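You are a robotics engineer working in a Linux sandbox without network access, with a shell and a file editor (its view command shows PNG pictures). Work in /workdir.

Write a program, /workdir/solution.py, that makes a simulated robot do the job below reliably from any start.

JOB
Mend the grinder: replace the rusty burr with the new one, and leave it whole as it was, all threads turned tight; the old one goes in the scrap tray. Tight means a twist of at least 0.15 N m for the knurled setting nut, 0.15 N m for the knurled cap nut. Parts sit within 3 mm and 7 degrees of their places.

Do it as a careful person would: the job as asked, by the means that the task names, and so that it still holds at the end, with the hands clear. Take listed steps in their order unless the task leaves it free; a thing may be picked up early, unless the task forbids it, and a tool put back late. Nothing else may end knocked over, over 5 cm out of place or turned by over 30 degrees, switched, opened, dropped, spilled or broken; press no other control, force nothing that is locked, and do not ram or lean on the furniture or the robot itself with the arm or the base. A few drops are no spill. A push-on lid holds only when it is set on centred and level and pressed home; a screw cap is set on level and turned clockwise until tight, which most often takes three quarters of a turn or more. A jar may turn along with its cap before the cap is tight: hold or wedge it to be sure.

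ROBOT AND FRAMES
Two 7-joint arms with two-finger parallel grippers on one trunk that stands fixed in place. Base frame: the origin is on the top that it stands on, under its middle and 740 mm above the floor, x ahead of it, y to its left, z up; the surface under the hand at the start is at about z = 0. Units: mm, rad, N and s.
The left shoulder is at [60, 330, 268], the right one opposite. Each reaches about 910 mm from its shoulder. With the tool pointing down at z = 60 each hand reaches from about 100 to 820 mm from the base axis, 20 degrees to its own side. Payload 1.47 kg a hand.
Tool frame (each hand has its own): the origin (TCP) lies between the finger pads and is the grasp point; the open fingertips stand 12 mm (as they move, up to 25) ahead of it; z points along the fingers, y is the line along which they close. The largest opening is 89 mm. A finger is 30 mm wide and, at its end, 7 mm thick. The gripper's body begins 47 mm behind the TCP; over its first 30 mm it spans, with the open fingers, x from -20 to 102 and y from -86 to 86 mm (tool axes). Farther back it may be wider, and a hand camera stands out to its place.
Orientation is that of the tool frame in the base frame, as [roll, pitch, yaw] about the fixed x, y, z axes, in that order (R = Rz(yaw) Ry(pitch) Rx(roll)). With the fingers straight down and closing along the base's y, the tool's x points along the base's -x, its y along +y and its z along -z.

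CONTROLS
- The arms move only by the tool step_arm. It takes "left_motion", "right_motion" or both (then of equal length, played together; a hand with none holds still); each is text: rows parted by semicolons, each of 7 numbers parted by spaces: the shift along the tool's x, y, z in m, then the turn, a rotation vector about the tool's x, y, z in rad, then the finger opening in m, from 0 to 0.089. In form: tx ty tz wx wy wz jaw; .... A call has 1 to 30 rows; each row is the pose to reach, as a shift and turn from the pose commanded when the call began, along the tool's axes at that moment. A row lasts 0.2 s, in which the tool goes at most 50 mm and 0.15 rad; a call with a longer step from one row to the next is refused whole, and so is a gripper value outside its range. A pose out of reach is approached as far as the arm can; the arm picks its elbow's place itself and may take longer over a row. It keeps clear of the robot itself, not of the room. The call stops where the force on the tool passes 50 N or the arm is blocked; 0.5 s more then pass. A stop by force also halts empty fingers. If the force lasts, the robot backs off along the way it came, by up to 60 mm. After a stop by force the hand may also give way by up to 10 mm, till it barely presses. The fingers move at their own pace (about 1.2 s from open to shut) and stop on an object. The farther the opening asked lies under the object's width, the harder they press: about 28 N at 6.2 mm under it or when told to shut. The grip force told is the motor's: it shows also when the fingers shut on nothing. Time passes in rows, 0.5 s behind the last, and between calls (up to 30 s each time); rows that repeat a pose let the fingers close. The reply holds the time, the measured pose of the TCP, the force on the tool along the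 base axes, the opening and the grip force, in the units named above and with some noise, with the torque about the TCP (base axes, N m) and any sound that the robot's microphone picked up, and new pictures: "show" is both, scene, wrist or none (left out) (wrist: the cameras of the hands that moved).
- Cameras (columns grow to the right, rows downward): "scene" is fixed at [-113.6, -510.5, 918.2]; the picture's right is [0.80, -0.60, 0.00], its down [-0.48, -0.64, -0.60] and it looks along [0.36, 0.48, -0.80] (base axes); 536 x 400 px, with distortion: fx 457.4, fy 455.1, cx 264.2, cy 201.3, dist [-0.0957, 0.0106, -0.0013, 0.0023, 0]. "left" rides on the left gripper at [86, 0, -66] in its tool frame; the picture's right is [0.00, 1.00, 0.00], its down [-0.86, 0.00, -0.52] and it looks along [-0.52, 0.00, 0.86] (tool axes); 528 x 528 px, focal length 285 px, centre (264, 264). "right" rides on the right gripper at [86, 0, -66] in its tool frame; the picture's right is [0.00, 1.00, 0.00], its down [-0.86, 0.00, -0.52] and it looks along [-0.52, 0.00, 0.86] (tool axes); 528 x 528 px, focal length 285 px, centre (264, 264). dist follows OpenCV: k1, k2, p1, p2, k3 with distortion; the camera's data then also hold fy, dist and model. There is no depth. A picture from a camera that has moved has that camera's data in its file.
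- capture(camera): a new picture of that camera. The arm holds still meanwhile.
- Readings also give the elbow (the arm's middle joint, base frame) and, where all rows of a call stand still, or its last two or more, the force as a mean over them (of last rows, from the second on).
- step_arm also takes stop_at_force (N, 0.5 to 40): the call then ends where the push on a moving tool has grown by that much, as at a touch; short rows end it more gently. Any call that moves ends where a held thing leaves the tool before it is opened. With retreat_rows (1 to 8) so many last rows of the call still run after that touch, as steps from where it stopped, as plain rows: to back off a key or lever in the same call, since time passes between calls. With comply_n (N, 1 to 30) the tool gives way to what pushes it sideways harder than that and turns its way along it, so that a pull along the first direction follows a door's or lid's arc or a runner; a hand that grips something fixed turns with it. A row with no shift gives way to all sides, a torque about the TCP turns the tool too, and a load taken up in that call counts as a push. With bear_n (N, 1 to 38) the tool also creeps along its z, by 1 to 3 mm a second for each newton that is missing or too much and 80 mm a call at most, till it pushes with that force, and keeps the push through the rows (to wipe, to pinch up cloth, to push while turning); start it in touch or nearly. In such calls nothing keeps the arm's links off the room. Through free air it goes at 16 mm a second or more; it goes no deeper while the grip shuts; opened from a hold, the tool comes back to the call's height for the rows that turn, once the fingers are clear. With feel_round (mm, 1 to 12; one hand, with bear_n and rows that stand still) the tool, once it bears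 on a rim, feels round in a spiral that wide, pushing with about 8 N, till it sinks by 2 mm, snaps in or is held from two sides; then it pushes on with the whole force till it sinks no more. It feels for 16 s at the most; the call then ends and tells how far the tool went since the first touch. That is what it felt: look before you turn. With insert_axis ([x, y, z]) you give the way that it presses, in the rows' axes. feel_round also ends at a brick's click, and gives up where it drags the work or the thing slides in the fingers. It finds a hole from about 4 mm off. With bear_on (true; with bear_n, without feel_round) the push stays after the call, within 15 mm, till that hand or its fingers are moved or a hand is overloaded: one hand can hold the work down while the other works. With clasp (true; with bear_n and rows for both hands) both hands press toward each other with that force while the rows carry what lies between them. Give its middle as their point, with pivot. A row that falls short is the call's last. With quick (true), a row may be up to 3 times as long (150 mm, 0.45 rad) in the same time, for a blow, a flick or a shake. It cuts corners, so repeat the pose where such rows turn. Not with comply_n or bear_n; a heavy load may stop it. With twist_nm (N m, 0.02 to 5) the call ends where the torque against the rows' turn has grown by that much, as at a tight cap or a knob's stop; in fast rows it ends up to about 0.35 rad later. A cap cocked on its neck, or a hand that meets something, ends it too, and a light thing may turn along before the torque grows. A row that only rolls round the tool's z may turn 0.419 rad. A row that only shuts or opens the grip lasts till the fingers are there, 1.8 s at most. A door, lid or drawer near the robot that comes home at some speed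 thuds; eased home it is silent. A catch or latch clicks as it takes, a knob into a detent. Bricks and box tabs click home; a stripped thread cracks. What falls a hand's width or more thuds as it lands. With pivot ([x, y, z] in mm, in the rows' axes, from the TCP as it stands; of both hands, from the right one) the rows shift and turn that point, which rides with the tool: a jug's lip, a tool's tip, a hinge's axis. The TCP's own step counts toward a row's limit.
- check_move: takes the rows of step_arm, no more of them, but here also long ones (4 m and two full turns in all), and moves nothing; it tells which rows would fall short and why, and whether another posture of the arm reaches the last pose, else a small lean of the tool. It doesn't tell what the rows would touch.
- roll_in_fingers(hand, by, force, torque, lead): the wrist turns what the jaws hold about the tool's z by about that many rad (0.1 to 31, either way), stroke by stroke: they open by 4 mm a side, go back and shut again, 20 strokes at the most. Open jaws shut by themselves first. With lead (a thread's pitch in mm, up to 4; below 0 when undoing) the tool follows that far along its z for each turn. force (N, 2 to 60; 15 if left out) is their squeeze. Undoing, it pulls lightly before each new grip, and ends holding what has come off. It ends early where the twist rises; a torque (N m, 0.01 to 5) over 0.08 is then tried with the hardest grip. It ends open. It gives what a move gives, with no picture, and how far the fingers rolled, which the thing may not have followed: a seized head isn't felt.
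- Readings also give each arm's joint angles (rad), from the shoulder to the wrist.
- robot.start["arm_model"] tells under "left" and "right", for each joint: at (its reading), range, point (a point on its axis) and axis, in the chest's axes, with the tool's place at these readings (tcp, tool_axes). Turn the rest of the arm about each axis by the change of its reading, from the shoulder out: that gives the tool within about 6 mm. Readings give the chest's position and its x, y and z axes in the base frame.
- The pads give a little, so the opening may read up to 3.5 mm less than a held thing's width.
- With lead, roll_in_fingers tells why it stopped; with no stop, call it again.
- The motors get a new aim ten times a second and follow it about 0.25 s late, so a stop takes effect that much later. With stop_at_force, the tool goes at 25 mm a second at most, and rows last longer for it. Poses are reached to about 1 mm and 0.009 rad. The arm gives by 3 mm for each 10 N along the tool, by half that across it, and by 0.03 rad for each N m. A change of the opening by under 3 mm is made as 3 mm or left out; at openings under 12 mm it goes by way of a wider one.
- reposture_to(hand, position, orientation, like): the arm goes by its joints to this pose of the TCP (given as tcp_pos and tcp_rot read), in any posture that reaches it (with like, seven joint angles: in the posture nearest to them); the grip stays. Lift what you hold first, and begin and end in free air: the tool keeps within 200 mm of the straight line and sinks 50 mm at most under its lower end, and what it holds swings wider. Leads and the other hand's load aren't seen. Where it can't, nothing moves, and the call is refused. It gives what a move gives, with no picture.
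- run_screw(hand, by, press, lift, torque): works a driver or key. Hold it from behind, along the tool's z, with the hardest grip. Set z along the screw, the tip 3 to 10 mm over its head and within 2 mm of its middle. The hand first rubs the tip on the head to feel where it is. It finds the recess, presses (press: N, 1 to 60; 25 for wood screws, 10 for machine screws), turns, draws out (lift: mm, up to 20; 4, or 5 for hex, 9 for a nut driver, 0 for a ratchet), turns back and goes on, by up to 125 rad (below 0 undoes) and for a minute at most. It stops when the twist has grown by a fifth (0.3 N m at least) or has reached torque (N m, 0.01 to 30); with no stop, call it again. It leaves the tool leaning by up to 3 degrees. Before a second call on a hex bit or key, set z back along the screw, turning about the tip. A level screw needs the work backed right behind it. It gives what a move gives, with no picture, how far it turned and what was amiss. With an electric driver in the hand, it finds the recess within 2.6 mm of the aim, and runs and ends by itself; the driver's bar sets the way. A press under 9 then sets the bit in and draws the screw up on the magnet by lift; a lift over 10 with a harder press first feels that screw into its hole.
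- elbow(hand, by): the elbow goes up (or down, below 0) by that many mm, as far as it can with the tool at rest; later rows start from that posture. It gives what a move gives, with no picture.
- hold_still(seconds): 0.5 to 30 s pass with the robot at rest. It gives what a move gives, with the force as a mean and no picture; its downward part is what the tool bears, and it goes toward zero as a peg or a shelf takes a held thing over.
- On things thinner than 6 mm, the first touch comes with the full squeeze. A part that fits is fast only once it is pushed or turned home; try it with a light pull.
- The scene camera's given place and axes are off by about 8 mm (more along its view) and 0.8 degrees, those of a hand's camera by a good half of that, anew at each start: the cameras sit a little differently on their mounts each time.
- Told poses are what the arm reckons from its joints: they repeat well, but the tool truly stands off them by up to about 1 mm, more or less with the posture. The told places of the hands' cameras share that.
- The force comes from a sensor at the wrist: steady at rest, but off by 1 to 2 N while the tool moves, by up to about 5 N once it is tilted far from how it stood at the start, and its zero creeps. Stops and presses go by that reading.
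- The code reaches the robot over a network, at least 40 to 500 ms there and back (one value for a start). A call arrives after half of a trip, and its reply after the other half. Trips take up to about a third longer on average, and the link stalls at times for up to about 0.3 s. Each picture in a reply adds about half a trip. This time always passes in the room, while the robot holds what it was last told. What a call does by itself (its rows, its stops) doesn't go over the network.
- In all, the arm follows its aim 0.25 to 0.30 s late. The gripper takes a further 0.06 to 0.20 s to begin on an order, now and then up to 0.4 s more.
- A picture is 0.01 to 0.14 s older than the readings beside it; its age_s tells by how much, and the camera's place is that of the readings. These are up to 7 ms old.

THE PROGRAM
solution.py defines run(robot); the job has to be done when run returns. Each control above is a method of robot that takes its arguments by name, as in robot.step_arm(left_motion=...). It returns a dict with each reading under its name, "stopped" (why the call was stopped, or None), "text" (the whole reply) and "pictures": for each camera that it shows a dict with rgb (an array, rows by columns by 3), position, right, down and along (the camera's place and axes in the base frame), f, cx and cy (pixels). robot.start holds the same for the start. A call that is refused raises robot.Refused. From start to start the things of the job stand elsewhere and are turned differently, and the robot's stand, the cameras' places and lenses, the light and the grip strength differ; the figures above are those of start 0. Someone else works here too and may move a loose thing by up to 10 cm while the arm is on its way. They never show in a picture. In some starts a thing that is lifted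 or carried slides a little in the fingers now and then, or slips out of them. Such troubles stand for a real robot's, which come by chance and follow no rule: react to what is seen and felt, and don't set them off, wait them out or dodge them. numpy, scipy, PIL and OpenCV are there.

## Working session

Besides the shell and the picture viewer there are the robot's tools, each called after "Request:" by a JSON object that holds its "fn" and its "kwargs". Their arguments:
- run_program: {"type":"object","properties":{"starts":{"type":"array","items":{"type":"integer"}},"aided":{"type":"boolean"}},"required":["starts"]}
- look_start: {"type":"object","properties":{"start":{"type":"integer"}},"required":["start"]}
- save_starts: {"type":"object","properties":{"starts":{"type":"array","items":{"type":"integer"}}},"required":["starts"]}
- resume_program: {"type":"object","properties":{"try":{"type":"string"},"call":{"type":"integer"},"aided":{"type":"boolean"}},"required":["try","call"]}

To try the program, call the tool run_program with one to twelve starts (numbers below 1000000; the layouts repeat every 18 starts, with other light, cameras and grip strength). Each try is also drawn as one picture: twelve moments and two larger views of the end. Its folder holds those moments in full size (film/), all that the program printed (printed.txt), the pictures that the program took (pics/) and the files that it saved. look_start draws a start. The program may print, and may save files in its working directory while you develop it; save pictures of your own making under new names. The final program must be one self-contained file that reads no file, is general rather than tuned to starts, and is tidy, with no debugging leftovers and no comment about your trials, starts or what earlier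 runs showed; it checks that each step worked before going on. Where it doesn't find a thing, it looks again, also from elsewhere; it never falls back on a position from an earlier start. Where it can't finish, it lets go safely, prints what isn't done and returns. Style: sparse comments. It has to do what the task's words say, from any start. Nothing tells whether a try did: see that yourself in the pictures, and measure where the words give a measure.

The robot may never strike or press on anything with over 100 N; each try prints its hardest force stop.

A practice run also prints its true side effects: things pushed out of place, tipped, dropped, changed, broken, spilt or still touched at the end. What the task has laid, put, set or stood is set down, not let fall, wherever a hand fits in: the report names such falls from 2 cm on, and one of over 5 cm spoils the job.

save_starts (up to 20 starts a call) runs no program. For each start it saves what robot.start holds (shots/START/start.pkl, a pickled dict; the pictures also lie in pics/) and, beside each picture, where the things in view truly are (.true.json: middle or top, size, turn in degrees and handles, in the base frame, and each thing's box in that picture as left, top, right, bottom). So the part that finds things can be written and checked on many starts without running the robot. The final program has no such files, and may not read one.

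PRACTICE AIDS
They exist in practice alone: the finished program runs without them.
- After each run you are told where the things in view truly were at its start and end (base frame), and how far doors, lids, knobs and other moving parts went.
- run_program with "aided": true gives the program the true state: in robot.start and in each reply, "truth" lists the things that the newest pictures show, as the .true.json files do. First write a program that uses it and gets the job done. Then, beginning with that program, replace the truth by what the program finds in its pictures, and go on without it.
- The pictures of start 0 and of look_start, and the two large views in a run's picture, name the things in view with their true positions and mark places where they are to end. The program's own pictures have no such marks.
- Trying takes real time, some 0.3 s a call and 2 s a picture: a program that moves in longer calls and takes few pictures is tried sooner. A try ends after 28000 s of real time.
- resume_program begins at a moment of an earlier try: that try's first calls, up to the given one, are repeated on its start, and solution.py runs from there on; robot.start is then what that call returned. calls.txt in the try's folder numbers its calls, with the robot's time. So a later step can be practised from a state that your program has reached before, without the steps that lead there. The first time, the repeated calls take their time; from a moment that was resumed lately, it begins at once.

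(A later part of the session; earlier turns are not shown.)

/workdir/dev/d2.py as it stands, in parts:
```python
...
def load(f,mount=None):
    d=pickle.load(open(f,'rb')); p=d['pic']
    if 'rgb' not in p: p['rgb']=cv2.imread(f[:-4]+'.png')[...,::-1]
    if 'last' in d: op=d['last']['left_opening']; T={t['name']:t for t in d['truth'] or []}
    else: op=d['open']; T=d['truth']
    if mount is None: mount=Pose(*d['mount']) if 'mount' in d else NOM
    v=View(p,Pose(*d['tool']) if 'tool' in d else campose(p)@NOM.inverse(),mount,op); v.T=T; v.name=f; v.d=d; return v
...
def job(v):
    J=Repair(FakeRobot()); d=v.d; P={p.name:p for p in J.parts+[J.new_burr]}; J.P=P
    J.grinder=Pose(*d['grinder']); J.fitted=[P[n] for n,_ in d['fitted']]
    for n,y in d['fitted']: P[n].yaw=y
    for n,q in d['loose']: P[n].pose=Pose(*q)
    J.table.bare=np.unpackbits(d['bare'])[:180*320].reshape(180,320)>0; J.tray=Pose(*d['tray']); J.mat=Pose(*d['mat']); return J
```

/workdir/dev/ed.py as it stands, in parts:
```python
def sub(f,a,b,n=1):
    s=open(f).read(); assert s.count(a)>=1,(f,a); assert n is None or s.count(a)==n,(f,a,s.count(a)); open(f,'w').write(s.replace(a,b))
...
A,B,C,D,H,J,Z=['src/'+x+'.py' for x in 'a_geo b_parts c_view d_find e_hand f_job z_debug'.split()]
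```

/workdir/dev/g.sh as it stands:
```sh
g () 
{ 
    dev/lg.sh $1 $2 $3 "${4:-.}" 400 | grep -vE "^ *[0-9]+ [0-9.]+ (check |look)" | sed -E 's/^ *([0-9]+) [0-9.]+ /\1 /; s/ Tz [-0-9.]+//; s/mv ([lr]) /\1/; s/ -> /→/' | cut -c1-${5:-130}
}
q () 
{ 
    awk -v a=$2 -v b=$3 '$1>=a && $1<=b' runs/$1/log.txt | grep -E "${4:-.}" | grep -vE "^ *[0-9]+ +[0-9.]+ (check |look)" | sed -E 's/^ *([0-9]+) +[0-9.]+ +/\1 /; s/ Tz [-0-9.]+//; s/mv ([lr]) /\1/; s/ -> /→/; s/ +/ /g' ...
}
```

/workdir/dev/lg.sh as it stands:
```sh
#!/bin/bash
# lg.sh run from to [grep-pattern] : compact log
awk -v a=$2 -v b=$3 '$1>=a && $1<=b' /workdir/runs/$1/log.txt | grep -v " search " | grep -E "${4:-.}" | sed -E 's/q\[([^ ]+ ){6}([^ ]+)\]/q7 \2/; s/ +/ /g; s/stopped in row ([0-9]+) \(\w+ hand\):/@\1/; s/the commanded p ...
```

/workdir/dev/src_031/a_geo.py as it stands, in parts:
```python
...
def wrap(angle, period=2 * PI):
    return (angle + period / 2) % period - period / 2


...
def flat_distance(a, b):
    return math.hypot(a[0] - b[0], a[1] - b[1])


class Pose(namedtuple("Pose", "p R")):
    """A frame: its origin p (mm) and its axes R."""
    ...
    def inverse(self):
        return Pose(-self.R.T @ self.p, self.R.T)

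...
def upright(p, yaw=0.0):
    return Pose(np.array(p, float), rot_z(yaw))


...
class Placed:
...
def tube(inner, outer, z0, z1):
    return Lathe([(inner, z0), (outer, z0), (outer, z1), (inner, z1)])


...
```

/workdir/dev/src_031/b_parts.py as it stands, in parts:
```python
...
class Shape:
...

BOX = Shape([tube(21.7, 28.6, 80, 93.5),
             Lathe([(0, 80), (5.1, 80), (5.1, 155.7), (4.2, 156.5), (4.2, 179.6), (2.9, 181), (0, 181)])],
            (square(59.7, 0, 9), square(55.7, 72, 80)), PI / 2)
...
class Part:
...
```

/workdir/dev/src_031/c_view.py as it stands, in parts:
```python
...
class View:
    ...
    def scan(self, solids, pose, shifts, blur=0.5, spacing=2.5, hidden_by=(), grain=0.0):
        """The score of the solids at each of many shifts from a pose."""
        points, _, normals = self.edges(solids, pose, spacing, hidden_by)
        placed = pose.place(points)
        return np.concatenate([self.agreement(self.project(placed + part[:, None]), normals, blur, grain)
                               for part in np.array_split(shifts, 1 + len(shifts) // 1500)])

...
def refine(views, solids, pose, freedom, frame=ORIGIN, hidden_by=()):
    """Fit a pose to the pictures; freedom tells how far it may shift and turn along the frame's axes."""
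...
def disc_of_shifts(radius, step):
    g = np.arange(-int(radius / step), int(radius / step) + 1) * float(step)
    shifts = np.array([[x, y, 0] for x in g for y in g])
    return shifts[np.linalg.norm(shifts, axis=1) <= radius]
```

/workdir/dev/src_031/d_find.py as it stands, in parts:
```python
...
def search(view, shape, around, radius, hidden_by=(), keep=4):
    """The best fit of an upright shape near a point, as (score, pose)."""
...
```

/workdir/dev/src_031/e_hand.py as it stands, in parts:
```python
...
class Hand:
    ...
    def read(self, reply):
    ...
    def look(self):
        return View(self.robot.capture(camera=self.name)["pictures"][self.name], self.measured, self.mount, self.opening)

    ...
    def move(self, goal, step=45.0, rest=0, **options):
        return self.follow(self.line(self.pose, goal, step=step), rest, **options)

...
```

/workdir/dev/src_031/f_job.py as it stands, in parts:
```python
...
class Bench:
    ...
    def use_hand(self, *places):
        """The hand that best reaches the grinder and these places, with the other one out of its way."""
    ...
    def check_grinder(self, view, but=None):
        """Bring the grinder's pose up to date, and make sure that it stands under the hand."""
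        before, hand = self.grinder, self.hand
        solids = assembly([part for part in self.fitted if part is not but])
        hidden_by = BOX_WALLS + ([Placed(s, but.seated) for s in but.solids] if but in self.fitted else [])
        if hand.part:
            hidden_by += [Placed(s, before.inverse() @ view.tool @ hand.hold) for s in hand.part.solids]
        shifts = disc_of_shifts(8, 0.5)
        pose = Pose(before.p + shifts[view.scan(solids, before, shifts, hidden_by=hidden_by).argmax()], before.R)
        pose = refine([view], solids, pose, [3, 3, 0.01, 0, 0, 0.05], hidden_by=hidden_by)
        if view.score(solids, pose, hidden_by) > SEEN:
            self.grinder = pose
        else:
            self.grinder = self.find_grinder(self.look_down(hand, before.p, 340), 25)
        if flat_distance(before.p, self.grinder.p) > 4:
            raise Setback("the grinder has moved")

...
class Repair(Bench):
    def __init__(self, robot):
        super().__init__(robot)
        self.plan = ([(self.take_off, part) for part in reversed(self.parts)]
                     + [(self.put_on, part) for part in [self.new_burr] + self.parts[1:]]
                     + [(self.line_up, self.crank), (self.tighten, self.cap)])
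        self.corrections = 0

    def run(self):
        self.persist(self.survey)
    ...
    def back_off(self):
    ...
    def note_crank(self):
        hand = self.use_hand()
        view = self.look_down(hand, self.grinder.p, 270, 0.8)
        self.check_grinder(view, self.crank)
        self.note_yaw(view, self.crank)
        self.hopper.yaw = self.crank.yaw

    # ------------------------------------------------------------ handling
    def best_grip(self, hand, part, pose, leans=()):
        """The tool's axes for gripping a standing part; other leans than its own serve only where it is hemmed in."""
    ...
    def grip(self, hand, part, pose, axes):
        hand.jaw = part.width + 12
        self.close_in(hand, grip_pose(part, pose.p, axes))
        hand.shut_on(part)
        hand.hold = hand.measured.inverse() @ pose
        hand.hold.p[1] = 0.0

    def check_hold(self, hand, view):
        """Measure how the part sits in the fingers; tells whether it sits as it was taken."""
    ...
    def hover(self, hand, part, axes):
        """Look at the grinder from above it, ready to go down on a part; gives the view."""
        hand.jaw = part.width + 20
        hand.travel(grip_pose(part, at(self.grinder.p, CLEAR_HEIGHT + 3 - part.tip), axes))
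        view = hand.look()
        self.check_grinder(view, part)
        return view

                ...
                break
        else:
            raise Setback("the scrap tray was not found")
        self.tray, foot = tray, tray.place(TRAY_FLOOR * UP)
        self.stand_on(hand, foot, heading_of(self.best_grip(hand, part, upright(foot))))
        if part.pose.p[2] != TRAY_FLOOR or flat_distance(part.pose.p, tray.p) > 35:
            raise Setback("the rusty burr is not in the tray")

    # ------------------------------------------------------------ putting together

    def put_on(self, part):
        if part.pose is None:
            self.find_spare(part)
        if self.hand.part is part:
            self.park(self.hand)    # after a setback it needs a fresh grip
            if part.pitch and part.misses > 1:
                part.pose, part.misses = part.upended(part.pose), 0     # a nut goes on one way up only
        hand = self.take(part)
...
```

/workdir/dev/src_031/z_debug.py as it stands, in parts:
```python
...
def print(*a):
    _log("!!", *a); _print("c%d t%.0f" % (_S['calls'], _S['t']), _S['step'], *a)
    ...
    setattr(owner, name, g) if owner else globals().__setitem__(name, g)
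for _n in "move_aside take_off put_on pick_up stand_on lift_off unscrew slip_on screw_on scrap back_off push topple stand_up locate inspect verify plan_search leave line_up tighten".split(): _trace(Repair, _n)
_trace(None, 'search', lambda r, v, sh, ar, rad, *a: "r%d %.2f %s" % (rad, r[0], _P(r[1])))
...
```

```bash
cd /workdir && source dev/g.sh; q 031_start56 179 265 . 200; grep look runs/031_start56/log.txt | awk '$1>=75 && $1<=265 {printf "%s:%s ", $1, $4}'
```

```text
179 roomiest left n400 [210. 40. 77.3] tw 0.0 lean -0.0
179 parking hopper [210. 40. 77.3] tw 0.0 crowd 0
179 == stand_on 
180 l12 [-172.5 60.6 -0. ] -0.99→[210.3, 39.9, 283.4] q[0.64 -0.56 0.36 2.36 0.20 1.32 -0.19] F [-0.2 -0.1 -1.8] o 24.0 
181 l20 [-0. 0. 99.4] -0.00→[210.4, 40.0, 184.1] q[0.65 -0.48 0.42 2.59 0.22 1.01 -0.19] F [-0.4 -0.2 -1.8] o 24.0 
182 l14 [-0. 0.1 64.7] -0.00→[209.8, 39.6, 119.4] q[0.64 -0.35 0.47 2.69 0.22 0.77 -0.17] F [-0.3 -0.2 -1.7] o 24.0 
183 check_hold hopper True hold [-0.4 -0.2 77.3] 0.82 world [209.8 40.1 42.1] y-62.6 t0.3 
184 l2 [0.3 0.1 0. ] -0.00→[209.8, 39.7, 119.6] q[0.64 -0.35 0.47 2.70 0.22 0.77 -0.16] F [-0.5 -0.4 -1.6] o 24.0 
185 l7 [-0. -0. 32.] 0.00→[210.0, 39.5, 87.1] q[0.62 -0.25 0.50 2.73 0.20 0.64 -0.14] F [-0.4 -0.3 -1.9] o 24.0 
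186 l9 [ 0. -0. 18.] 0.00→[210.1, 39.3, 77.3] q[0.62 -0.21 0.50 2.74 0.18 0.60 -0.13] F [-0.5 -0.3 -0.5] o 24.0 stopped in row 7 (left hand): touch
187 l3 [0. 0. 0.] 0.00→[210.1, 39.3, 77.3] q[0.62 -0.21 0.50 2.74 0.18 0.60 -0.13] F [-0.4 -0.2 -0.5] o 42.5 
188 l2 [ 0. -0. -48.] 0.00→[209.6, 40.0, 125.2] q[0.64 -0.36 0.46 2.69 0.23 0.79 -0.17] F [-0.4 0.2 -0.8] o 42.5 
189 search r10 0.81 [209.7 39.7 -0. ] y118.0 t0.0
189 spot hopper True [209.7 39.7 0. ] y-62.0 t0.0 
190 elbow left [0.642, -0.363, 0.464, 2.688, 0.225, 0.792, -0.168] 
190 == take_off spacer sleeve
190 == lift_off spacer sleeve
191 roomiest left n21 [ 178. -140.1 142. ] tw 0.0 lean -0.0
191 best_grip left spacer sleeve tw 0.0 lean -0.00 crowd 193
192 l9 [ 144.5 111.7 -109.3] 0.24→[177.6, -140.2, 234.5] q[0.70 0.06 0.64 1.97 -0.04 1.13 0.03] F [-0.4 -0.2 -0.9] o 39.1 
193 check_grinder [ 177.9 -139.5 -0. ] y43.8 t0.0 
193 on_grinder spacer sleeve 113.0 
194 l4 [-0.6 -0.2 0. ] -0.00→[178.1, -139.8, 234.4] q[0.70 0.06 0.64 1.97 -0.04 1.13 0.03] F [-0.2 -0.1 -0.7] o 30.5 
195 l20 [-0.1 0. 92.5] -0.00→[178.0, -139.4, 142.6] q[0.72 0.18 0.63 2.12 -0.14 0.88 0.10] F [-0.3 -0.2 -0.6] o 30.5 
196 l3 [0. 0. 0.] 0.00→[178.0, -139.5, 142.5] q[0.72 0.18 0.63 2.12 -0.14 0.88 0.10] F [-0.3 -0.3 -0.6] o 18.7 
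197 l19 [ 0. 0. -92.3] 0.00→[178.0, -139.5, 234.8] q[0.69 0.05 0.64 1.97 -0.04 1.13 0.02] F [-0.4 -0.2 -1.1] o 18.7 
198 roomiest left n400 [350.1 59.9 28.5] tw 0.0 lean -0.0
198 parking spacer sleeve [350.1 59.9 28.5] tw 0.0 crowd 0
198 == stand_on 
199 l9 [-151.7 -215.4 -0.1] -0.58→[350.7, 60.2, 234.7] q[0.41 -0.26 0.32 2.28 0.09 1.11 -0.07] F [-0.5 0. -0.9] o 18.7 
200 l20 [ 0. 0.1 99.4] 0.00→[350.2, 59.3, 135.5] q[0.41 -0.11 0.35 2.44 0.05 0.81 -0.04] F [-0.2 -0.4 -0.7] o 18.7 
201 l14 [-0.1 0. 64.7] 0.00→[350.4, 59.7, 70.5] q[0.40 0.05 0.35 2.50 -0.04 0.59 0.03] F [-0.4 -0.4 -1. ] o 18.7 
202 check_hold spacer sleeve True hold [ 0.2 -0. 28.5] 0.92 world [350.6 59.7 42. ] y77.0 t0.5 
203 l2 [-0.3 0. 0.1] 0.00→[350.5, 59.7, 70.5] q[0.40 0.05 0.35 2.50 -0.02 0.59 0.01] F [-0.5 -0.4 -1. ] o 18.7 
204 l7 [-0. -0. 32.] 0.00→[350.1, 60.2, 38.2] q[0.40 0.14 0.33 2.52 -0.09 0.49 0.06] F [-0.4 -0.3 -0.8] o 18.7 
205 l9 [-0. -0. 18.] 0.00→[350.6, 59.5, 28.5] q[0.41 0.18 0.33 2.52 -0.11 0.46 0.08] F [-0.6 0.1 -0.2] o 18.7 stopped in row 7 (left hand): touch
206 l3 [0. 0. 0.] 0.00→[350.7, 59.4, 28.4] q[0.41 0.18 0.33 2.52 -0.11 0.46 0.08] F [-0.3 -0.1 -0.5] o 36.7 
207 l2 [ -0. 0. -48.] 0.00→[349.5, 60.0, 76.2] q[0.39 0.03 0.36 2.50 -0.01 0.61 0.01] F [-0.1 0.1 -1. ] o 36.7 
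208 search r10 0.80 [350.6 59.2 -0.1] y0.0 t0.0
208 spot spacer sleeve True [350.6 59.2 0. ] y0.0 t0.0 
209 elbow left [0.391, 0.031, 0.356, 2.503, -0.009, 0.611, 0.005] 
209 == take_off rusty burr
209 == lift_off rusty burr
210 roomiest left n21 [ 183.1 -149. 125. ] tw 0.2 lean 0.4
210 best_grip left rusty burr tw 0.2 lean 0.44 crowd 188
211 l12 [ 19.6 267.4 -159.2] 0.32→[181.4, -148.6, 235.6] q[0.83 0.53 0.62 1.38 -0.15 1.74 0.38] F [-1. 1. -1.7] o 40.8 
212 l2 [ 2.1 -0.2 4. ] -0.00→[181.8, -149.0, 231.8] q[0.83 0.53 0.62 1.39 -0.15 1.73 0.38] F [-1.2 0.2 -1.7] o 40.8 
213 check_grinder [ 177.6 -139.5 -0. ] y44.3 t0.0 
213 on_grinder rusty burr 79.5 
214 l4 [-0.1 0.3 0. ] 0.00→[181.9, -148.9, 231.9] q[0.83 0.53 0.62 1.39 -0.15 1.73 0.38] F [-1.1 0.8 -1.6] o 32.9 
215 l20 [41.5 -0. 88. ] 0.00→[182.0, -148.7, 133.9] q[0.82 0.60 0.59 1.57 -0.19 1.49 0.38] F [-1.2 0.7 -1.5] o 32.9 
216 l3 [ 4.2 -0.1 8.6] -0.00→[182.3, -148.7, 124.8] q[0.82 0.61 0.59 1.58 -0.19 1.46 0.38] F [-1. 0.7 -1.6] o 32.9 
217 l3 [0. 0. 0.] 0.00→[182.3, -148.8, 124.8] q[0.82 0.61 0.59 1.58 -0.19 1.46 0.38] F [-1.1 0.7 -1.6] o 20.4 
218 l20 [-41.2 -0. -87.6] 0.00→[181.6, -148.7, 221.7] q[0.83 0.53 0.61 1.42 -0.14 1.70 0.37] F [-1.2 0.6 -2.6] o 20.4 
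219 l6 [-12.3 -0. -26.3] 0.00→[181.8, -148.9, 250.7] q[0.84 0.52 0.61 1.34 -0.14 1.78 0.37] F [-1.1 0.6 -3. ] o 20.4 
219 == scrap 
220 l11 [-210.9 -246.4 89. ] -0.42→[289.8, 169.4, 260.4] q[0.31 -0.29 0.27 2.21 0.05 1.66 -0.07] F [-1.5 0.5 -2. ] o 20.4 
222 roomiest left n21 [259.1 198.8 49. ] tw 0.7 lean 0.4
222 best_grip left rusty burr tw 0.8 lean 0.44 crowd 0
222 == stand_on 
223 l8 [-35.2 -5.8 26.7] -0.67→[258.5, 198.4, 251.4] q[0.16 -0.51 0.18 2.42 0.27 1.62 0.39] F [-1.3 0.4 -1. ] o 20.4 
224 l20 [41.4 -0.1 87.8] 0.00→[258.0, 198.9, 154.2] q[0.16 -0.40 0.21 2.62 0.29 1.32 0.35] F [-1.5 0.6 -1. ] o 20.4 
225 l14 [26.9 -0. 57.1] 0.00→[258.4, 198.9, 91.5] q[0.17 -0.25 0.23 2.71 0.30 1.08 0.32] F [-1.4 0.4 -1.1] o 20.4 
226 check_hold rusty burr True hold [ 9.6 -0.2 45. ] 0.72 world [248.1 197.6 46.7] y113.9 t0.8 
227 l2 [0.1 0.2 0. ] -0.00→[258.1, 199.0, 91.1] q[0.17 -0.25 0.23 2.71 0.30 1.08 0.32] F [-1.3 0.3 -1.1] o 20.4 
228 l7 [13.6 -0. 28.9] 0.00→[258.6, 199.0, 58.9] q[0.17 -0.14 0.24 2.73 0.31 0.96 0.30] F [-1.7 0.5 -0.9] o 20.4 
229 l9 [ 7.7 -0. 16.3] 0.00→[259.1, 198.8, 48.5] q[0.17 -0.10 0.24 2.74 0.31 0.92 0.30] F [-1.9 0.9 0.3] o 20.4 stopped in row 7 (left hand): touch
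230 l3 [0. 0. 0.] 0.00→[258.2, 199.4, 48.5] q[0.17 -0.11 0.24 2.74 0.31 0.92 0.30] F [-1.5 0.6 -0.1] o 37.7 
231 l2 [ 0. 0. -48.] 0.00→[279.0, 202.0, 93.1] q[0.15 -0.19 0.22 2.65 0.27 1.09 0.31] F [-1.4 0.4 -0.2] o 37.9 
232 search r10 0.78 [248.2 198.1 4. ] y0.0 t0.0
232 spot rusty burr True [248.2 198.1 4. ] y0.0 t0.0 
233 elbow left [0.147, -0.185, 0.218, 2.648, 0.274, 1.086, 0.311] 
233 == put_on new burr
234 elbow left [0.147, -0.185, 0.218, 2.648, 0.274, 1.086, 0.311] 
235 l14 [ -86.7 -274.1 -298.8] 0.13→[289.6, 480.1, 399.9] q[-0.02 -0.70 -0.33 2.10 -0.21 1.71 -0.30] F [-0.5 0. -0.6] o 37.9 
236 reposture_to left [0.901, -1.089, -0.625, 2.039, -0.613, 2.021, 0.286] 
237 elbow right [-0.183, -0.675, -0.236, 2.108, -0.145, 1.691, -0.389] 
238 r11 [ -69.3 -314. 100.2] -0.80→[220.5, -165.1, 299.9] q[0.26 -0.96 0.34 2.52 0.27 1.55 -0.35] F [-0.1 -0.1 0. ] o 88.8 
239 search r30 0.83 [ 180.5 -141.7 -0.5] y63.0 t0.0
240 r1 [0. 0. 0.] 0.00→[220.9, -165.4, 300.0] q[0.26 -0.96 0.33 2.52 0.27 1.55 -0.35] F [-0.2 -0.1 -0.1] o 88.8 
241 r5 [0. 0. 0.] -1.80→[221.1, -165.9, 300.2] q[0.81 -0.89 -0.01 2.53 -0.01 1.50 -1.80] F [0. 0. 0.] o 88.8 
242 r4 [46.6 -0.1 50.1] 0.00→[180.9, -141.4, 250.2] q[0.86 -0.93 0.10 2.69 0.08 1.38 -1.69] F [ 0. 0. -0.1] o 88.8 
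244 r1 [0. 0. 0.] 0.00→[180.9, -141.4, 250.3] q[0.86 -0.93 0.10 2.69 0.08 1.38 -1.69] F [ 0. -0.1 0.1] o 88.8 
245 r8 [0. 0. 0.] 3.20→[180.9, -141.5, 249.8] q[-0.06 -1.28 0.65 2.63 0.62 1.68 0.85] F [ 0.1 -0.3 -0.5] o 88.8 
246 r3 [-0.1 0.2 15. ] -0.00→[180.6, -141.9, 235.3] q[-0.04 -1.29 0.67 2.67 0.64 1.66 0.84] F [ 0. -0.2 -0.1] o 88.8 
247 calibrate right mount [-2.4 -4.7 -1.9] [ 0.4 0.4 -0.1] grinder [ 178.1 -139.8 -0. ] y63.3 t0.0 
248 r11 [203.6 148.2 2.8] -0.37→[265.2, -378.9, 232.5] q[-0.33 -0.99 0.07 2.76 0.06 1.37 -0.07] F [-0.2 0. -0.5] o 88.8 
249 r18 [ 0.1 -0. 82.5] 0.00→[265.9, -378.5, 150.3] q[-0.31 -0.93 0.09 2.97 0.08 1.10 -0.06] F [ 0.1 -0.4 -0.1] o 88.8 
250 search r60 0.64 [ 265.2 -377.9 5.8] y0.0 t0.0
250 spot new burr True [ 265.2 -377.9 6. ] y0.0 t0.0 
250 == pick_up new burr
251 roomiest right n126 [ 271.3 -386.9 51. ] tw -0.7 lean 0.4
251 best_grip right new burr tw -0.8 lean 0.44 crowd 0
252 r10 [ 7.5 6.5 -86.7] 0.73→[271.7, -386.9, 237.4] q[-0.54 -0.56 0.04 2.51 0.22 1.59 0.43] F [-0.1 0. 0.2] o 40.8 
253 r20 [41.3 0. 87.9] -0.00→[271.1, -386.8, 140.1] q[-0.55 -0.43 0.08 2.71 0.24 1.27 0.37] F [-0.1 0. -0.1] o 40.8 
254 r10 [18.7 -0. 39.6] 0.00→[271.2, -387.1, 96.0] q[-0.54 -0.32 0.08 2.77 0.26 1.10 0.34] F [-0.4 -0.3 0. ] o 40.8 
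255 search r14 0.73 [ 265. -378.1 6.6] y0.0 t0.0
255 spot new burr True [ 265. -378.1 6. ] y0.0 t0.0 
256 r4 [ 0. 0.2 -0. ] 0.00→[271.1, -387.1, 96.0] q[-0.54 -0.32 0.08 2.77 0.26 1.10 0.34] F [-0.3 -0.3 0.1] o 32.9 
257 r10 [19.2 -0. 40.7] -0.00→[271.4, -387.0, 50.9] q[-0.53 -0.17 0.09 2.80 0.29 0.92 0.30] F [ 0. -0.1 0.3] o 32.9 
258 r3 [0. 0. 0.] 0.00→[271.4, -387.0, 50.9] q[-0.53 -0.17 0.09 2.80 0.29 0.92 0.30] F [-0.2 -0.3 0.3] o 20.4 
259 r2 [ -6.4 -0. -13.6] 0.00→[271.5, -387.2, 65.7] q[-0.53 -0.22 0.08 2.79 0.28 0.98 0.32] F [-0.2 -0.1 -1. ] o 20.4 
259 == slip_on new burr
260 roomiest right n21 [ 188.5 -137. 125. ] tw -0.7 lean 0.4
260 best_grip right new burr tw -0.8 lean 0.44 crowd 1069
261 r20 [-308.2 -71.3 -59.3] -1.12→[188.8, -137.1, 250.3] q[0.06 -0.63 0.57 2.42 0.41 1.72 0.17] F [ 0.2 -0.4 -1. ] o 20.4 
262 check_hold new burr True hold [ 8.1 -0. 45.6] 0.55 world [ 177.2 -140.2 205.6] y70.9 t0.5 
262 check_grinder [ 179. -139.3 -0. ] y63.2 t0.0 
263 r4 [10.9 -0.3 18.2] -0.00→[190.6, -136.1, 229.2] q[0.06 -0.61 0.59 2.47 0.42 1.66 0.17] F [ 0.3 -0.4 -1.1] o 20.4 
264 r20 [25.5 -0. 54.3] 0.00→[189.8, -136.0, 191.9] q[0.06 -0.58 0.63 2.55 0.44 1.54 0.16] F [-0.2 -0.6 -0.8] o 19.7 stopped in row 14 (right hand): touch
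265 r1 [-1.3 0. -2.7] 0.00→[190.0, -135.8, 194.3] q[0.06 -0.58 0.63 2.54 0.44 1.54 0.16] F [-0.9 -2.1 -1.2] o 19.7 
76:009_l 82:010_l 93:011_l 99:012_l 103:013_l 138:014_l 141:015_l 161:016_l 167:017_l 173:018_l 183:019_l 189:020_l 193:021_l 202:022_l 208:023_l 213:024_l 221:025_l 226:026_l 232:027_l 239:028_r 243:029_r 247:030_r 250:031_r 255:032_r 262:033_r 
```

```bash
cd /workdir && awk '$1>=36 && $1<=50 || $1>=106 && $1<=133' runs/031_start56/log.txt | grep "mv" | sed -E 's/q\[[^]]*\]//' | cut -c1-150; python3 - <<'P'
import cv2,numpy as np
ims=[cv2.imread(f'runs/031_start56/{n}.png') for n in ('013_l','014_l','015_l','018_l','021_l','024_l')]
cv2.imwrite('v/a.png',np.vstack([np.hstack(ims[:3]),np.hstack(ims[3:])]))
P
```

```text
  36   72.0    mv l 9 [-0.1  0.1 37.6] -0.00 -> [178.3, -140.2, 197.5]  F [-0.1 -0.1 -0.1] Tz 0.01 o 38.4 
  37   73.8    mv l 3 [0. 0. 0.] 0.00 -> [178.5, -140.2, 197.6]  F [0.2 0.2 0.1] Tz 0.0 o 25.7 
  38   77.8    mv l 17 [ 0.   0.  -2.1] -5.58 -> [178.5, -140.1, 198.7]  F [-0.5 -0.9 -2. ] Tz 0.02 o 25.7 
  39   79.2    mv l 4 [ 0.   0.  -1.2] 0.00 -> [178.5, -140.1, 198.8]  F [-0.1 -1.3 -4.8] Tz 0.01 o 25.7 
  40   84.0    mv l 20 [0.1 0.1 2.1] 5.59 -> [179.2, -140.4, 198.5]  F [-0.   0.  -0.1] Tz 0.01 o 34.8 
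  41   85.8    mv l 3 [0. 0. 0.] 0.00 -> [178.8, -140.6, 198.5]  F [-0.7 -0.6 -0. ] Tz 0.01 o 25.9 
  42   89.8    mv l 17 [ 0.   0.  -2.1] -5.58 -> [178.3, -140.6, 199.7]  F [-1.4 -2.6 -3.1] Tz -0.02 o 25.9 
  43   94.6    mv l 20 [ 0.2 -0.1  1. ] 5.59 -> [178.9, -139.6, 199.9]  F [ 0.  -0.  -0.1] Tz 0.0 o 35.3 
  44   96.5    mv l 3 [0. 0. 0.] 0.00 -> [178.6, -139.8, 199.9]  F [-0.8 -0.6  0. ] Tz 0.01 o 25.7 
  45  100.5    mv l 17 [ 0.   0.  -2.1] -5.59 -> [178.6, -140.2, 200.8]  F [-0.8 -3.5 -2.3] Tz 0.02 o 25.2 
  46  105.3    mv l 20 [-0.1  0.   1. ] 5.58 -> [178.6, -139.9, 200.4]  F [-0.2  0.1 -0. ] Tz 0.01 o 34.3 
  47  106.9    mv l 3 [0. 0. 0.] 0.00 -> [178.6, -139.9, 200.4]  F [-0.3 -0.   0. ] Tz 0.0 o 25.7 
  48  110.9    mv l 17 [ 0.   0.  -2.1] -5.57 -> [178.5, -139.9, 201.5]  F [-0.2 -0.5 -3.2] Tz 0.02 o 25.7 
  49  115.7    mv l 20 [-0.   0.1  1. ] 5.58 -> [179.2, -139.7, 201.1]  F [-0.2  0.1 -0. ] Tz 0.01 o 34.8 
  50  117.5    mv l 3 [0. 0. 0.] 0.00 -> [178.6, -140.1, 201.0]  F [-1.1 -0.7 -0.1] Tz -0.01 o 25.9 
 106  225.9    mv l 14 [ 0.1  0.  60.6] -0.00 -> [178.2, -140.4, 173.8]  F [-0.5  0.   0.1] Tz 0.01 o 43.9 
 107  227.8    mv l 3 [0. 0. 0.] 0.00 -> [178.6, -140.2, 174.0]  F [0.3 0.6 0.5] Tz -0.04 o 31.7 
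 108  232.5    mv l 17 [ 0.   0.  -2.3] -5.57 -> [178.5, -140.1, 175.5]  F [-0.4 -0.8 -1.3] Tz 0.0 o 31.7 
 109  233.9    mv l 4 [ 0.   0.  -1.2] 0.00 -> [178.5, -140.0, 175.5]  F [ 0.  -2.  -6.4] Tz -0.01 o 31.7 
 110  239.5    mv l 20 [0.2 0.1 2.1] 5.57 -> [178.3, -139.8, 175.6]  F [-0.3  0.1  0. ] Tz 0.01 o 40.3 
 111  241.3    mv l 3 [0. 0. 0.] 0.00 -> [178.5, -139.7, 175.7]  F [0.2 0.5 0.4] Tz 0.01 o 31.9 
 112  245.3    mv l 17 [ 0.   0.  -2.3] -5.57 -> [178.6, -140.0, 177.3]  F [-0.4 -0.5 -2.8] Tz 0.03 o 31.9 
 113  250.3    mv l 20 [-0.   0.1  1. ] 5.57 -> [178.7, -140.4, 177.3]  F [-0.2  0.1  0.1] Tz 0.01 o 41.3 
 114  251.9    mv l 3 [0. 0. 0.] 0.00 -> [178.7, -140.4, 177.3]  F [-0.2  0.   0.1] Tz 0.02 o 31.2 
 115  255.9    mv l 17 [ 0.   0.  -2.3] -5.55 -> [178.6, -140.0, 178.5]  F [-0.5 -0.8 -3. ] Tz 0.02 o 31.2 
 116  260.9    mv l 20 [ 0.2 -0.   1. ] 5.56 -> [179.3, -140.0, 178.1]  F [-0.3  0.2  0. ] Tz 0.01 o 41.3 
 117  262.5    mv l 3 [0. 0. 0.] 0.00 -> [178.9, -140.3, 178.3]  F [-1.  -0.6  0.1] Tz 0.0 o 31.7 
 118  266.7    mv l 17 [ 0.   0.  -2.3] -5.58 -> [178.7, -140.2, 179.6]  F [ 0.  -0.7 -3.1] Tz 0.03 o 31.7 
 119  271.7    mv l 20 [ 0.1 -0.1  1. ] 5.57 -> [178.8, -139.7, 179.3]  F [-0.3  0.1 -0.2] Tz 0.0 o 40.8 
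 120  273.5    mv l 3 [0. 0. 0.] 0.00 -> [178.4, -139.9, 179.3]  F [-1.1 -0.6  0.1] Tz 0.0 o 31.9 
 121  278.3    mv l 17 [ 0.   0.  -2.3] -5.57 -> [178.8, -139.8, 180.8]  F [-0.3 -0.6 -1.2] Tz 0.03 o 31.7 
 122  279.7    mv l 4 [ 0.  -0.  -1.2] 0.00 -> [178.8, -139.8, 180.8]  F [ 0.2 -1.9 -6.3] Tz 0.03 o 31.7 
 123  285.3    mv l 20 [-0.   0.1  2. ] 5.57 -> [179.5, -139.9, 180.8]  F [-0.3 -0.  -0.1] Tz 0.01 o 40.8 
 124  287.1    mv l 3 [0. 0. 0.] 0.00 -> [178.4, -139.6, 181.1]  F [-0.9 -0.5  0.1] Tz 0.0 o 30.7 
 125  291.1    mv l 17 [ 0.   0.  -2.3] -5.57 -> [178.7, -139.3, 182.5]  F [-0.8 -0.4 -2.5] Tz 0.03 o 30.7 
 126  296.1    mv l 20 [-0.1 -0.   1. ] 5.57 -> [178.9, -139.6, 182.8]  F [-0.1  0.2 -0.2] Tz 0.0 o 41.3 
 127  297.9    mv l 3 [0. 0. 0.] 0.00 -> [178.6, -139.7, 182.8]  F [-0.8 -0.4 -0.1] Tz 0.0 o 31.9 
 128  301.8    mv l 17 [ 0.   0.  -2.3] -5.57 -> [178.7, -139.7, 184.0]  F [-0.3 -0.1 -0.7] Tz 0.01 o 31.9 
 129  303.2    mv l 4 [ 0.  -0.  -1.2] 0.00 -> [178.9, -139.7, 185.6]  F [-0.3  0.1 -0.6] Tz 0.01 o 31.9 
 130  304.6    mv l 4 [ 0.  -0.  -1.2] 0.00 -> [178.7, -139.6, 186.5]  F [-0.3  0.1 -0.6] Tz 0.01 o 31.9 
 131  306.1    mv l 4 [ 0.  -0.  -1.2] 0.00 -> [178.8, -139.5, 188.2]  F [-0.4  0.1 -0.9] Tz 0.01 o 31.9 
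 132  307.7    mv l 10 [  0.  -0. -45.] 0.00 -> [178.8, -139.5, 216.1]  F [-0.3  0.4 -0.2] Tz 0.01 o 0.0 stopped in row 7 (left hand): the held thing 
 133  309.1    mv l 4 [ -0.    0.  -16.4] 0.00 -> [178.7, -139.2, 232.5]  F [-0.5 -0.1  0. ] Tz 0.0 o 0.0 
```

View /workdir/v/a.png

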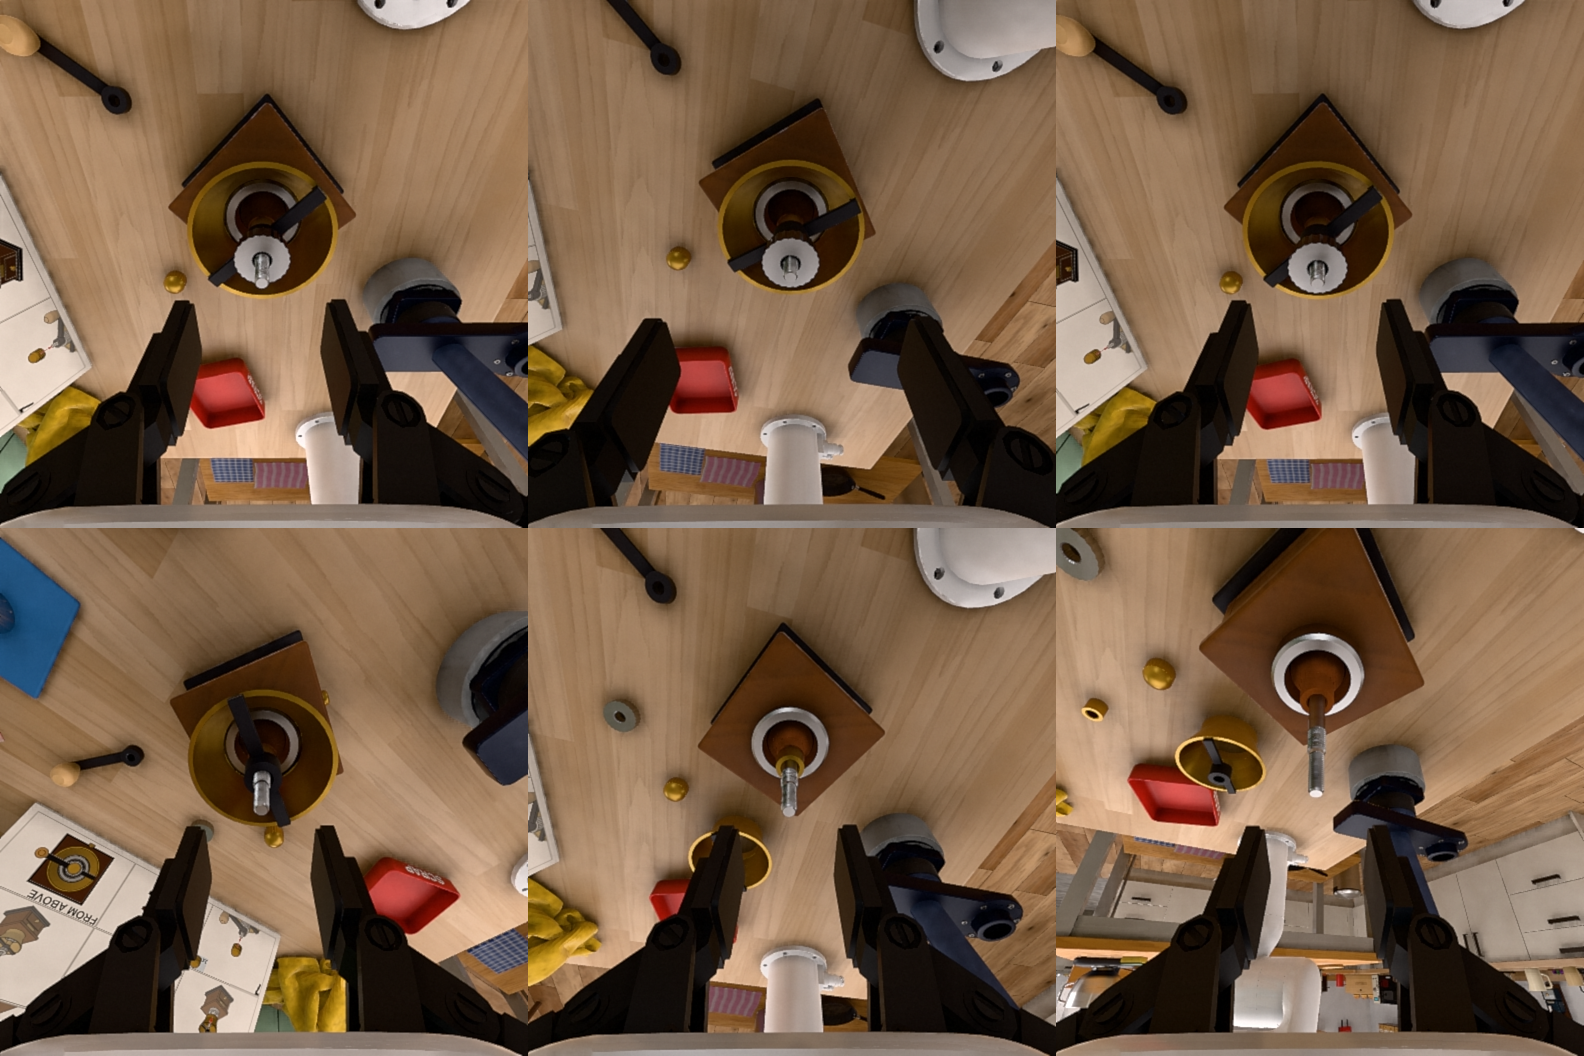

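```bash
cd /workdir && cat dev/d2.py dev/t14.py dev/ed.py; cat dev/t39.py; awk '$1>=144 && $1<=154' runs/031_start56/log.txt | grep "mv" | sed -E 's/q\[[^]]*\]//' | cut -c1-150
```

```text
import pickle,glob,os,sys,time
for f in sorted(glob.glob('src/[a-y]_*.py')): exec(compile(open(f).read(),f,'exec'))
np.set_printoptions(suppress=True,precision=2,linewidth=200)
NOM=Pose(np.array([86.5,0,-66.2]),np.c_[[0,1,0],[-0.8558,0,-0.5173],[-0.5173,0,0.8558]])
def campose(p):
    R=np.c_[p['right'],p['down'],p['along']]; u,_,v=np.linalg.svd(R); return Pose(np.array(p['position'],float),u@v)
def load(f,mount=None):
    d=pickle.load(open(f,'rb')); p=d['pic']
    if 'rgb' not in p: p['rgb']=cv2.imread(f[:-4]+'.png')[...,::-1]
    if 'last' in d: op=d['last']['left_opening']; T={t['name']:t for t in d['truth'] or []}
    else: op=d['open']; T=d['truth']
    if mount is None: mount=Pose(*d['mount']) if 'mount' in d else NOM
    v=View(p,Pose(*d['tool']) if 'tool' in d else campose(p)@NOM.inverse(),mount,op); v.T=T; v.name=f; v.d=d; return v
def overlay(v,items,sc=3,half=None,gain=None):
    g=gain or 170/np.percentile(v.rgb,80)
    im=cv2.resize(np.clip(255*(v.rgb[...,::-1]*g/255)**0.7,0,255).astype(np.uint8),None,fx=sc,fy=sc,interpolation=cv2.INTER_CUBIC)
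    P=[]
    for it in items:
        _,px,_=v.edges(it[0],it[1],1.5,it[2] if len(it)>2 else ()); P.append(px)
        for q in px: cv2.circle(im,tuple(int(x) for x in (q+0.5)*sc),1,(0,255,0),-1)
    if half:
        P=np.vstack(P); c=((P.min(0)+P.max(0))/2*sc).astype(int); im=cv2.getRectSubPix(im,(2*half,2*half),(float(c[0]),float(c[1])))
    return im
def sheet(ims,cols,out):
    while len(ims)%cols: ims=ims+[ims[0]*0]
    cv2.imwrite(out,np.vstack([np.hstack(ims[i:i+cols]) for i in range(0,len(ims),cols)]))
class FakeRobot:
    start=pickle.load(open('shots/0/start.pkl','rb'))
def job(v):
    J=Repair(FakeRobot()); d=v.d; P={p.name:p for p in J.parts+[J.new_burr]}; J.P=P
    J.grinder=Pose(*d['grinder']); J.fitted=[P[n] for n,_ in d['fitted']]
    for n,y in d['fitted']: P[n].yaw=y
    for n,q in d['loose']: P[n].pose=Pose(*q)
    J.table.bare=np.unpackbits(d['bare'])[:180*320].reshape(180,320)>0; J.tray=Pose(*d['tray']); J.mat=Pose(*d['mat']); return J
exec(open('dev/d2.py').read())
import re
NM={"hopper": "brass hopper", "crank": "grinder crank", "setting nut": "knurled setting nut", "cap nut": "knurled cap nut"}
def views_of(run,name,c0,c1=1e9):
    out=[]
    for l in open(f'runs/{run}/log.txt'):
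        m=re.match(r'\s*(\d+)\s+\S+ look (\S+)',l)
        if m and c0<=int(m[1])<=c1:
            d=pickle.load(open(f'runs/{run}/{m[2]}.pkl','rb')); t=d['truth'].get(NM.get(name,name))
            if t: out.append((f'runs/{run}/{m[2]}.pkl',np.array(t['centre']),d))
    return out
def crop(v,p,size=90,px=256,mask=None):
    c=v.project(p); half=size/2*v.f/np.linalg.norm(p-v.camera.p)
    g=170/np.percentile(v.rgb,80); im=np.clip(255*(v.rgb[...,::-1]*g/255)**0.7,0,255).astype(np.uint8) if mask is None else np.dstack([mask*255]*3).astype(np.uint8)
    s=px/2/half; M=np.array([[s,0,px/2-s*c[0]],[0,s,px/2-s*c[1]]]); im=cv2.warpAffine(im,M,(px,px),flags=cv2.INTER_CUBIC)
    cv2.putText(im,v.name[-9:-4],(3,14),0,0.45,(0,255,0)); return im
if __name__=='__main__' and len(sys.argv)>1:
    ims=[]
    for a in sys.argv[1:]:
        run,name,c0=a.split(':'); vs=views_of(run,name,int(c0)); 
        pick=[vs[0]]+sorted(vs[1:],key=lambda x:np.linalg.norm(x[2]['tool'][0]-x[1]))[:2]
        for f,p,d in pick:
            v=load(f); ims.append(crop(v,p,120))
    sheet(ims,6,'v/a.png')
def sub(f,a,b,n=1):
    s=open(f).read(); assert s.count(a)>=1,(f,a); assert n is None or s.count(a)==n,(f,a,s.count(a)); open(f,'w').write(s.replace(a,b))
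def between(f,a,b,new):
    s=open(f).read(); i=s.index(a); j=s.index(b,i+1) if b else len(s); open(f,'w').write(s[:i]+new+s[j:])
A,B,C,D,H,J,Z=['src/'+x+'.py' for x in 'a_geo b_parts c_view d_find e_hand f_job z_debug'.split()]
exec(open('dev/t14.py').read().split("if __name__")[0])
n=0
for d in sorted(glob.glob('runs/030_*')+glob.glob('runs/029_*'))[int(sys.argv[1])::2]:
    if '58' in d: continue
    L=open(f'{d}/log.txt').read().split('\n')
    for i,l in enumerate(L):
        m=re.search(r'check_hold (.*) (True|False) hold \[(.*?)\] (\S+) world.* t(\S+)',l)
        if m:
            f=[x for x in L[:i] if ' look ' in x][-1].split()[3]; v=load(f'{d}/{f}.pkl'); J=job(v); part=J.P[m[1]]
            hand=J.hand; hand.part=part; hand.hold=h0=Pose(*v.d['hold']); ok=J.check_hold(hand,v); old=np.array(m[3].split(),float); n+=1
            t=math.degrees((v.tool@hand.hold).tilt)
            if np.linalg.norm(old-hand.hold.p)>0.7 or abs(t-float(m[5]))>1.5 or str(ok)!=m[2]: print(d[5:],f,m[1],'prior',h0.p,'old',m[2],old,m[4],m[5],'new',ok,hand.hold.p,'%.2f t%.1f'%(v.score(part.solids,v.tool@hand.hold),t),flush=True)
print(n)
 144  323.2    mv l 12 [ 0.1  0.1 51.1] 0.00 -> [178.7, -139.7, 183.0]  F [-0.1  0.2 -0.3] Tz 0.0 o 43.7 
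 145  325.0    mv l 3 [0. 0. 0.] 0.00 -> [178.7, -140.0, 183.3]  F [-0.2  0.5 -0.1] Tz 0.02 o 31.7 
 146  329.0    mv l 17 [ 0.   0.  -2.3] -5.57 -> [178.5, -139.6, 185.0]  F [-0.8  0.1 -0.3] Tz 0.02 o 31.2 
 147  330.4    mv l 4 [ 0.  -0.  -1.2] 0.00 -> [178.5, -139.6, 185.0]  F [-0.4 -0.7 -2.7] Tz 0.02 o 31.2 
 148  335.4    mv l 20 [-0.1 -0.   2.1] 5.57 -> [178.4, -139.3, 184.4]  F [-0.4 -0.1 -0.1] Tz 0.0 o 41.3 
 149  337.2    mv l 3 [0. 0. 0.] 0.00 -> [177.9, -139.6, 184.6]  F [-1.5 -0.9  0.1] Tz -0.02 o 31.7 
 150  341.1    mv l 17 [ 0.   0.  -2.3] -5.58 -> [177.8, -140.3, 186.6]  F [-2.6  1.  -0.2] Tz -0.19 o 31.9 
 151  342.6    mv l 4 [-0.  -0.  -1.2] 0.00 -> [178.3, -140.1, 188.4]  F [-3.  -0.2 -1.5] Tz 0.01 o 31.9 
 152  343.9    mv l 4 [-0.  -0.  -1.2] 0.00 -> [178.2, -140.1, 188.8]  F [-0.3 -0.  -0.8] Tz 0.01 o 31.9 
 153  345.4    mv l 4 [-0.  -0.  -1.2] 0.00 -> [178.1, -140.2, 189.8]  F [-0.3 -0.  -0.8] Tz 0.01 o 31.9 
 154  347.7    mv l 9 [ -0.    0.  -43.2] 0.00 -> [178.7, -139.8, 233.9]  F [-0.2  0.  -1.2] Tz -0.01 o 31.9 
```

```bash
cd /workdir && python3 - <<'P'
exec(open('dev/ed.py').read())
sub(J,'''        pose = Pose(before.p + shifts[view.scan(solids, before, shifts, hidden_by=hidden_by).argmax()], before.R)
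        pose = refine(''','''        p, covers = before.p + shifts[view.scan(solids, before, shifts, hidden_by=hidden_by).argmax()], solids + hidden_by
        pose = max((upright(p, before.yaw + by) for by in np.arange(-19, 20) * BOX.period / 39),
                   key=lambda trial: view.scan(BOX.extras, trial, disc_of_shifts(2, 1), 1.0, hidden_by=covers).max())
        pose = refine(''')
sub(J,'''        if flat_distance(before.p, self.grinder.p) > 4:''','''        if flat_distance(before.p, self.grinder.p) > 4 or abs(wrap(self.grinder.yaw - before.yaw)) > 0.1:''')
P
cat > dev/t41.py <<'P'
exec(open('dev/t14.py').read().split("if __name__")[0])
n=0; t0=time.time()
for d in sorted(glob.glob('runs/031_*')+glob.glob('runs/030_*'))[int(sys.argv[1])::2]:
    L=open(f'{d}/log.txt').read().split('\n'); step=''
    for i,l in enumerate(L):
        m=re.search(r'check_grinder \[(.*?)\] y(\S+)',l)
        if m:
            f=[x for x in L[:i] if ' look ' in x][-1].split()[3]; v=load(f'{d}/{f}.pkl'); J=job(v); hand=J.hand
            st=v.d['step']; name=st.split(' ',1)[1] if st else 'crank'
            but=J.P.get(name); 
            if st.startswith(('line_up','tighten')): but=J.cap
            if v.d['part']: hand.part=J.P[v.d['part']]; hand.hold=Pose(*v.d['hold']); J.check_hold(hand,v); but=None
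            g0=J.grinder; msg=''
            try: J.check_grinder(v,but)
            except Setback as e: msg=str(e)
            except AttributeError as e: msg='refind'
            n+=1; old=np.array(m[1].split(),float); dy=math.degrees(wrap(J.grinder.yaw-math.radians(float(m[2]))))
            if msg or abs(dy)>1.2 or np.linalg.norm(old-J.grinder.p)>0.6: print(d[5:],f,st,'prior %.1f'%math.degrees(g0.yaw),'old',old,m[2],'new',J.grinder.p,'%.1f'%math.degrees(J.grinder.yaw),msg,flush=True)
print(n,(time.time()-t0)/n)
P
export OMP_NUM_THREADS=1; (python3 dev/t41.py 0 > /tmp/a0 2>&1 & python3 dev/t41.py 1 > /tmp/a1 2>&1; wait); cat /tmp/a0 /tmp/a1
```

```text
031_start56 018_l take_off hopper prior 42.1 old [ 178.  -140.1   -0. ] 42.7 new [ 178.05 -140.07   -0.01] 63.2 the grinder has moved
031_start56 021_l take_off spacer sleeve prior 42.7 old [ 177.9 -139.5   -0. ] 43.8 new [ 178.11 -139.82   -0.01] 63.1 the grinder has moved
031_start56 024_l take_off rusty burr prior 43.8 old [ 177.6 -139.5   -0. ] 44.3 new [ 177.7  -139.71   -0.01] 63.1 the grinder has moved
031_start56 057_l line_up crank prior 60.4 old [ 177.9 -140.9   -0. ] 60.1 new [ 177.98 -140.88   -0.05] 62.4 
031_start56 058_l line_up crank prior 60.1 old [ 178.  -140.8   -0. ] 60.8 new [ 178.   -140.85   -0.05] 62.4 
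273 1.3449773142189334
031_start69 055_l tighten cap nut prior 17.8 old [ 191.9 -145.4    0. ] 17.5 new [ 191.85 -145.44    0.  ] 19.0 
268 1.3736021127273788
```

```bash
cd /workdir && python3 - <<'P'
exec(open('dev/ed.py').read())
sub(B,'''BOX = Shape([tube(21.7, 28.6, 80, 93.5),
''','''RING = Shape([tube(21.7, 28.6, 0, 13.5)])
BOX = Shape([Placed(RING.core[0], upright(80 * UP)),
''')
sub(J,'''        self.plan = ([(self.take_off, part) for part in reversed(self.parts)]
''','''        self.plan = ([(self.take_off, part) for part in reversed(self.parts)]
                     + [(self.turn_back, Part("grinder", RING, STEEL, BOX_TOP, 28.6, 57, 2.0, lean=0.55))]
''')
sub(J,'''        self.corrections = 0

''','''        self.corrections, self.home_yaw = 0, None

''')
sub(J,'''        self.hopper.yaw = self.crank.yaw
''','''        self.hopper.yaw, self.home_yaw = self.crank.yaw, self.grinder.yaw
''')
sub(J,'''    # ------------------------------------------------------------ putting together
''','''    def turn_back(self, ring):
        """Where a binding nut has taken the grinder along, turn that back by its steel ring."""
        for _ in range(4):
            if abs(wrap(self.home_yaw - self.grinder.yaw)) < 0.25:
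                return
            with suppress(Setback):
                hand = self.use_hand()
                axes = self.best_grip(hand, ring, self.grinder @ ring.seated)
                self.hover(hand, ring, axes)
                self.grip(hand, ring, self.grinder @ ring.seated, axes)
                goal = upright(self.grinder.p, self.grinder.yaw + np.clip(wrap(self.home_yaw - self.grinder.yaw), -0.6, 0.6))
                hand.part = None
                hand.move(goal @ self.grinder.inverse() @ hand.pose, rest=2, stop_at_force=12)
                self.back_off()
                self.grinder = goal
                self.check_grinder(hand.look())
            self.back_off()
        print("Not done: the grinder is not turned as it was")

    # ------------------------------------------------------------ putting together
''')
P
grep -n "BOX.core\|BOX = " src/*.py; cat dev/cap.py; cat > dev/x13.py <<'P'
_nc = Repair.note_crank
def _nc2(self):
    _nc(self); self.home_yaw += 0.75 * (1 if self.grinder.p[1] > 0 else -1)
Repair.note_crank = _nc2
P
sed -i 's/for _n in "move_aside /for _n in "turn_back move_aside /' src/z_debug.py; dev/build.sh dev/x13.py
```

```text
src/b_parts.py:18:BOX = Shape([Placed(RING.core[0], upright(80 * UP)),
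src/b_parts.py:94:    return BOX.core + [Placed(solid, part.seated) for part in parts for solid in part.shape.core]
def print(*a): _log("!!", *a)
_CAP=1300
_ga=_Robot.__getattr__
def _ga2(s,k):
    if _S['calls']>_CAP or _S['n']>_CAP//7: raise RuntimeError('cap')
    return _ga(s,k)
_Robot.__getattr__=_ga2
1933 solution.py
```

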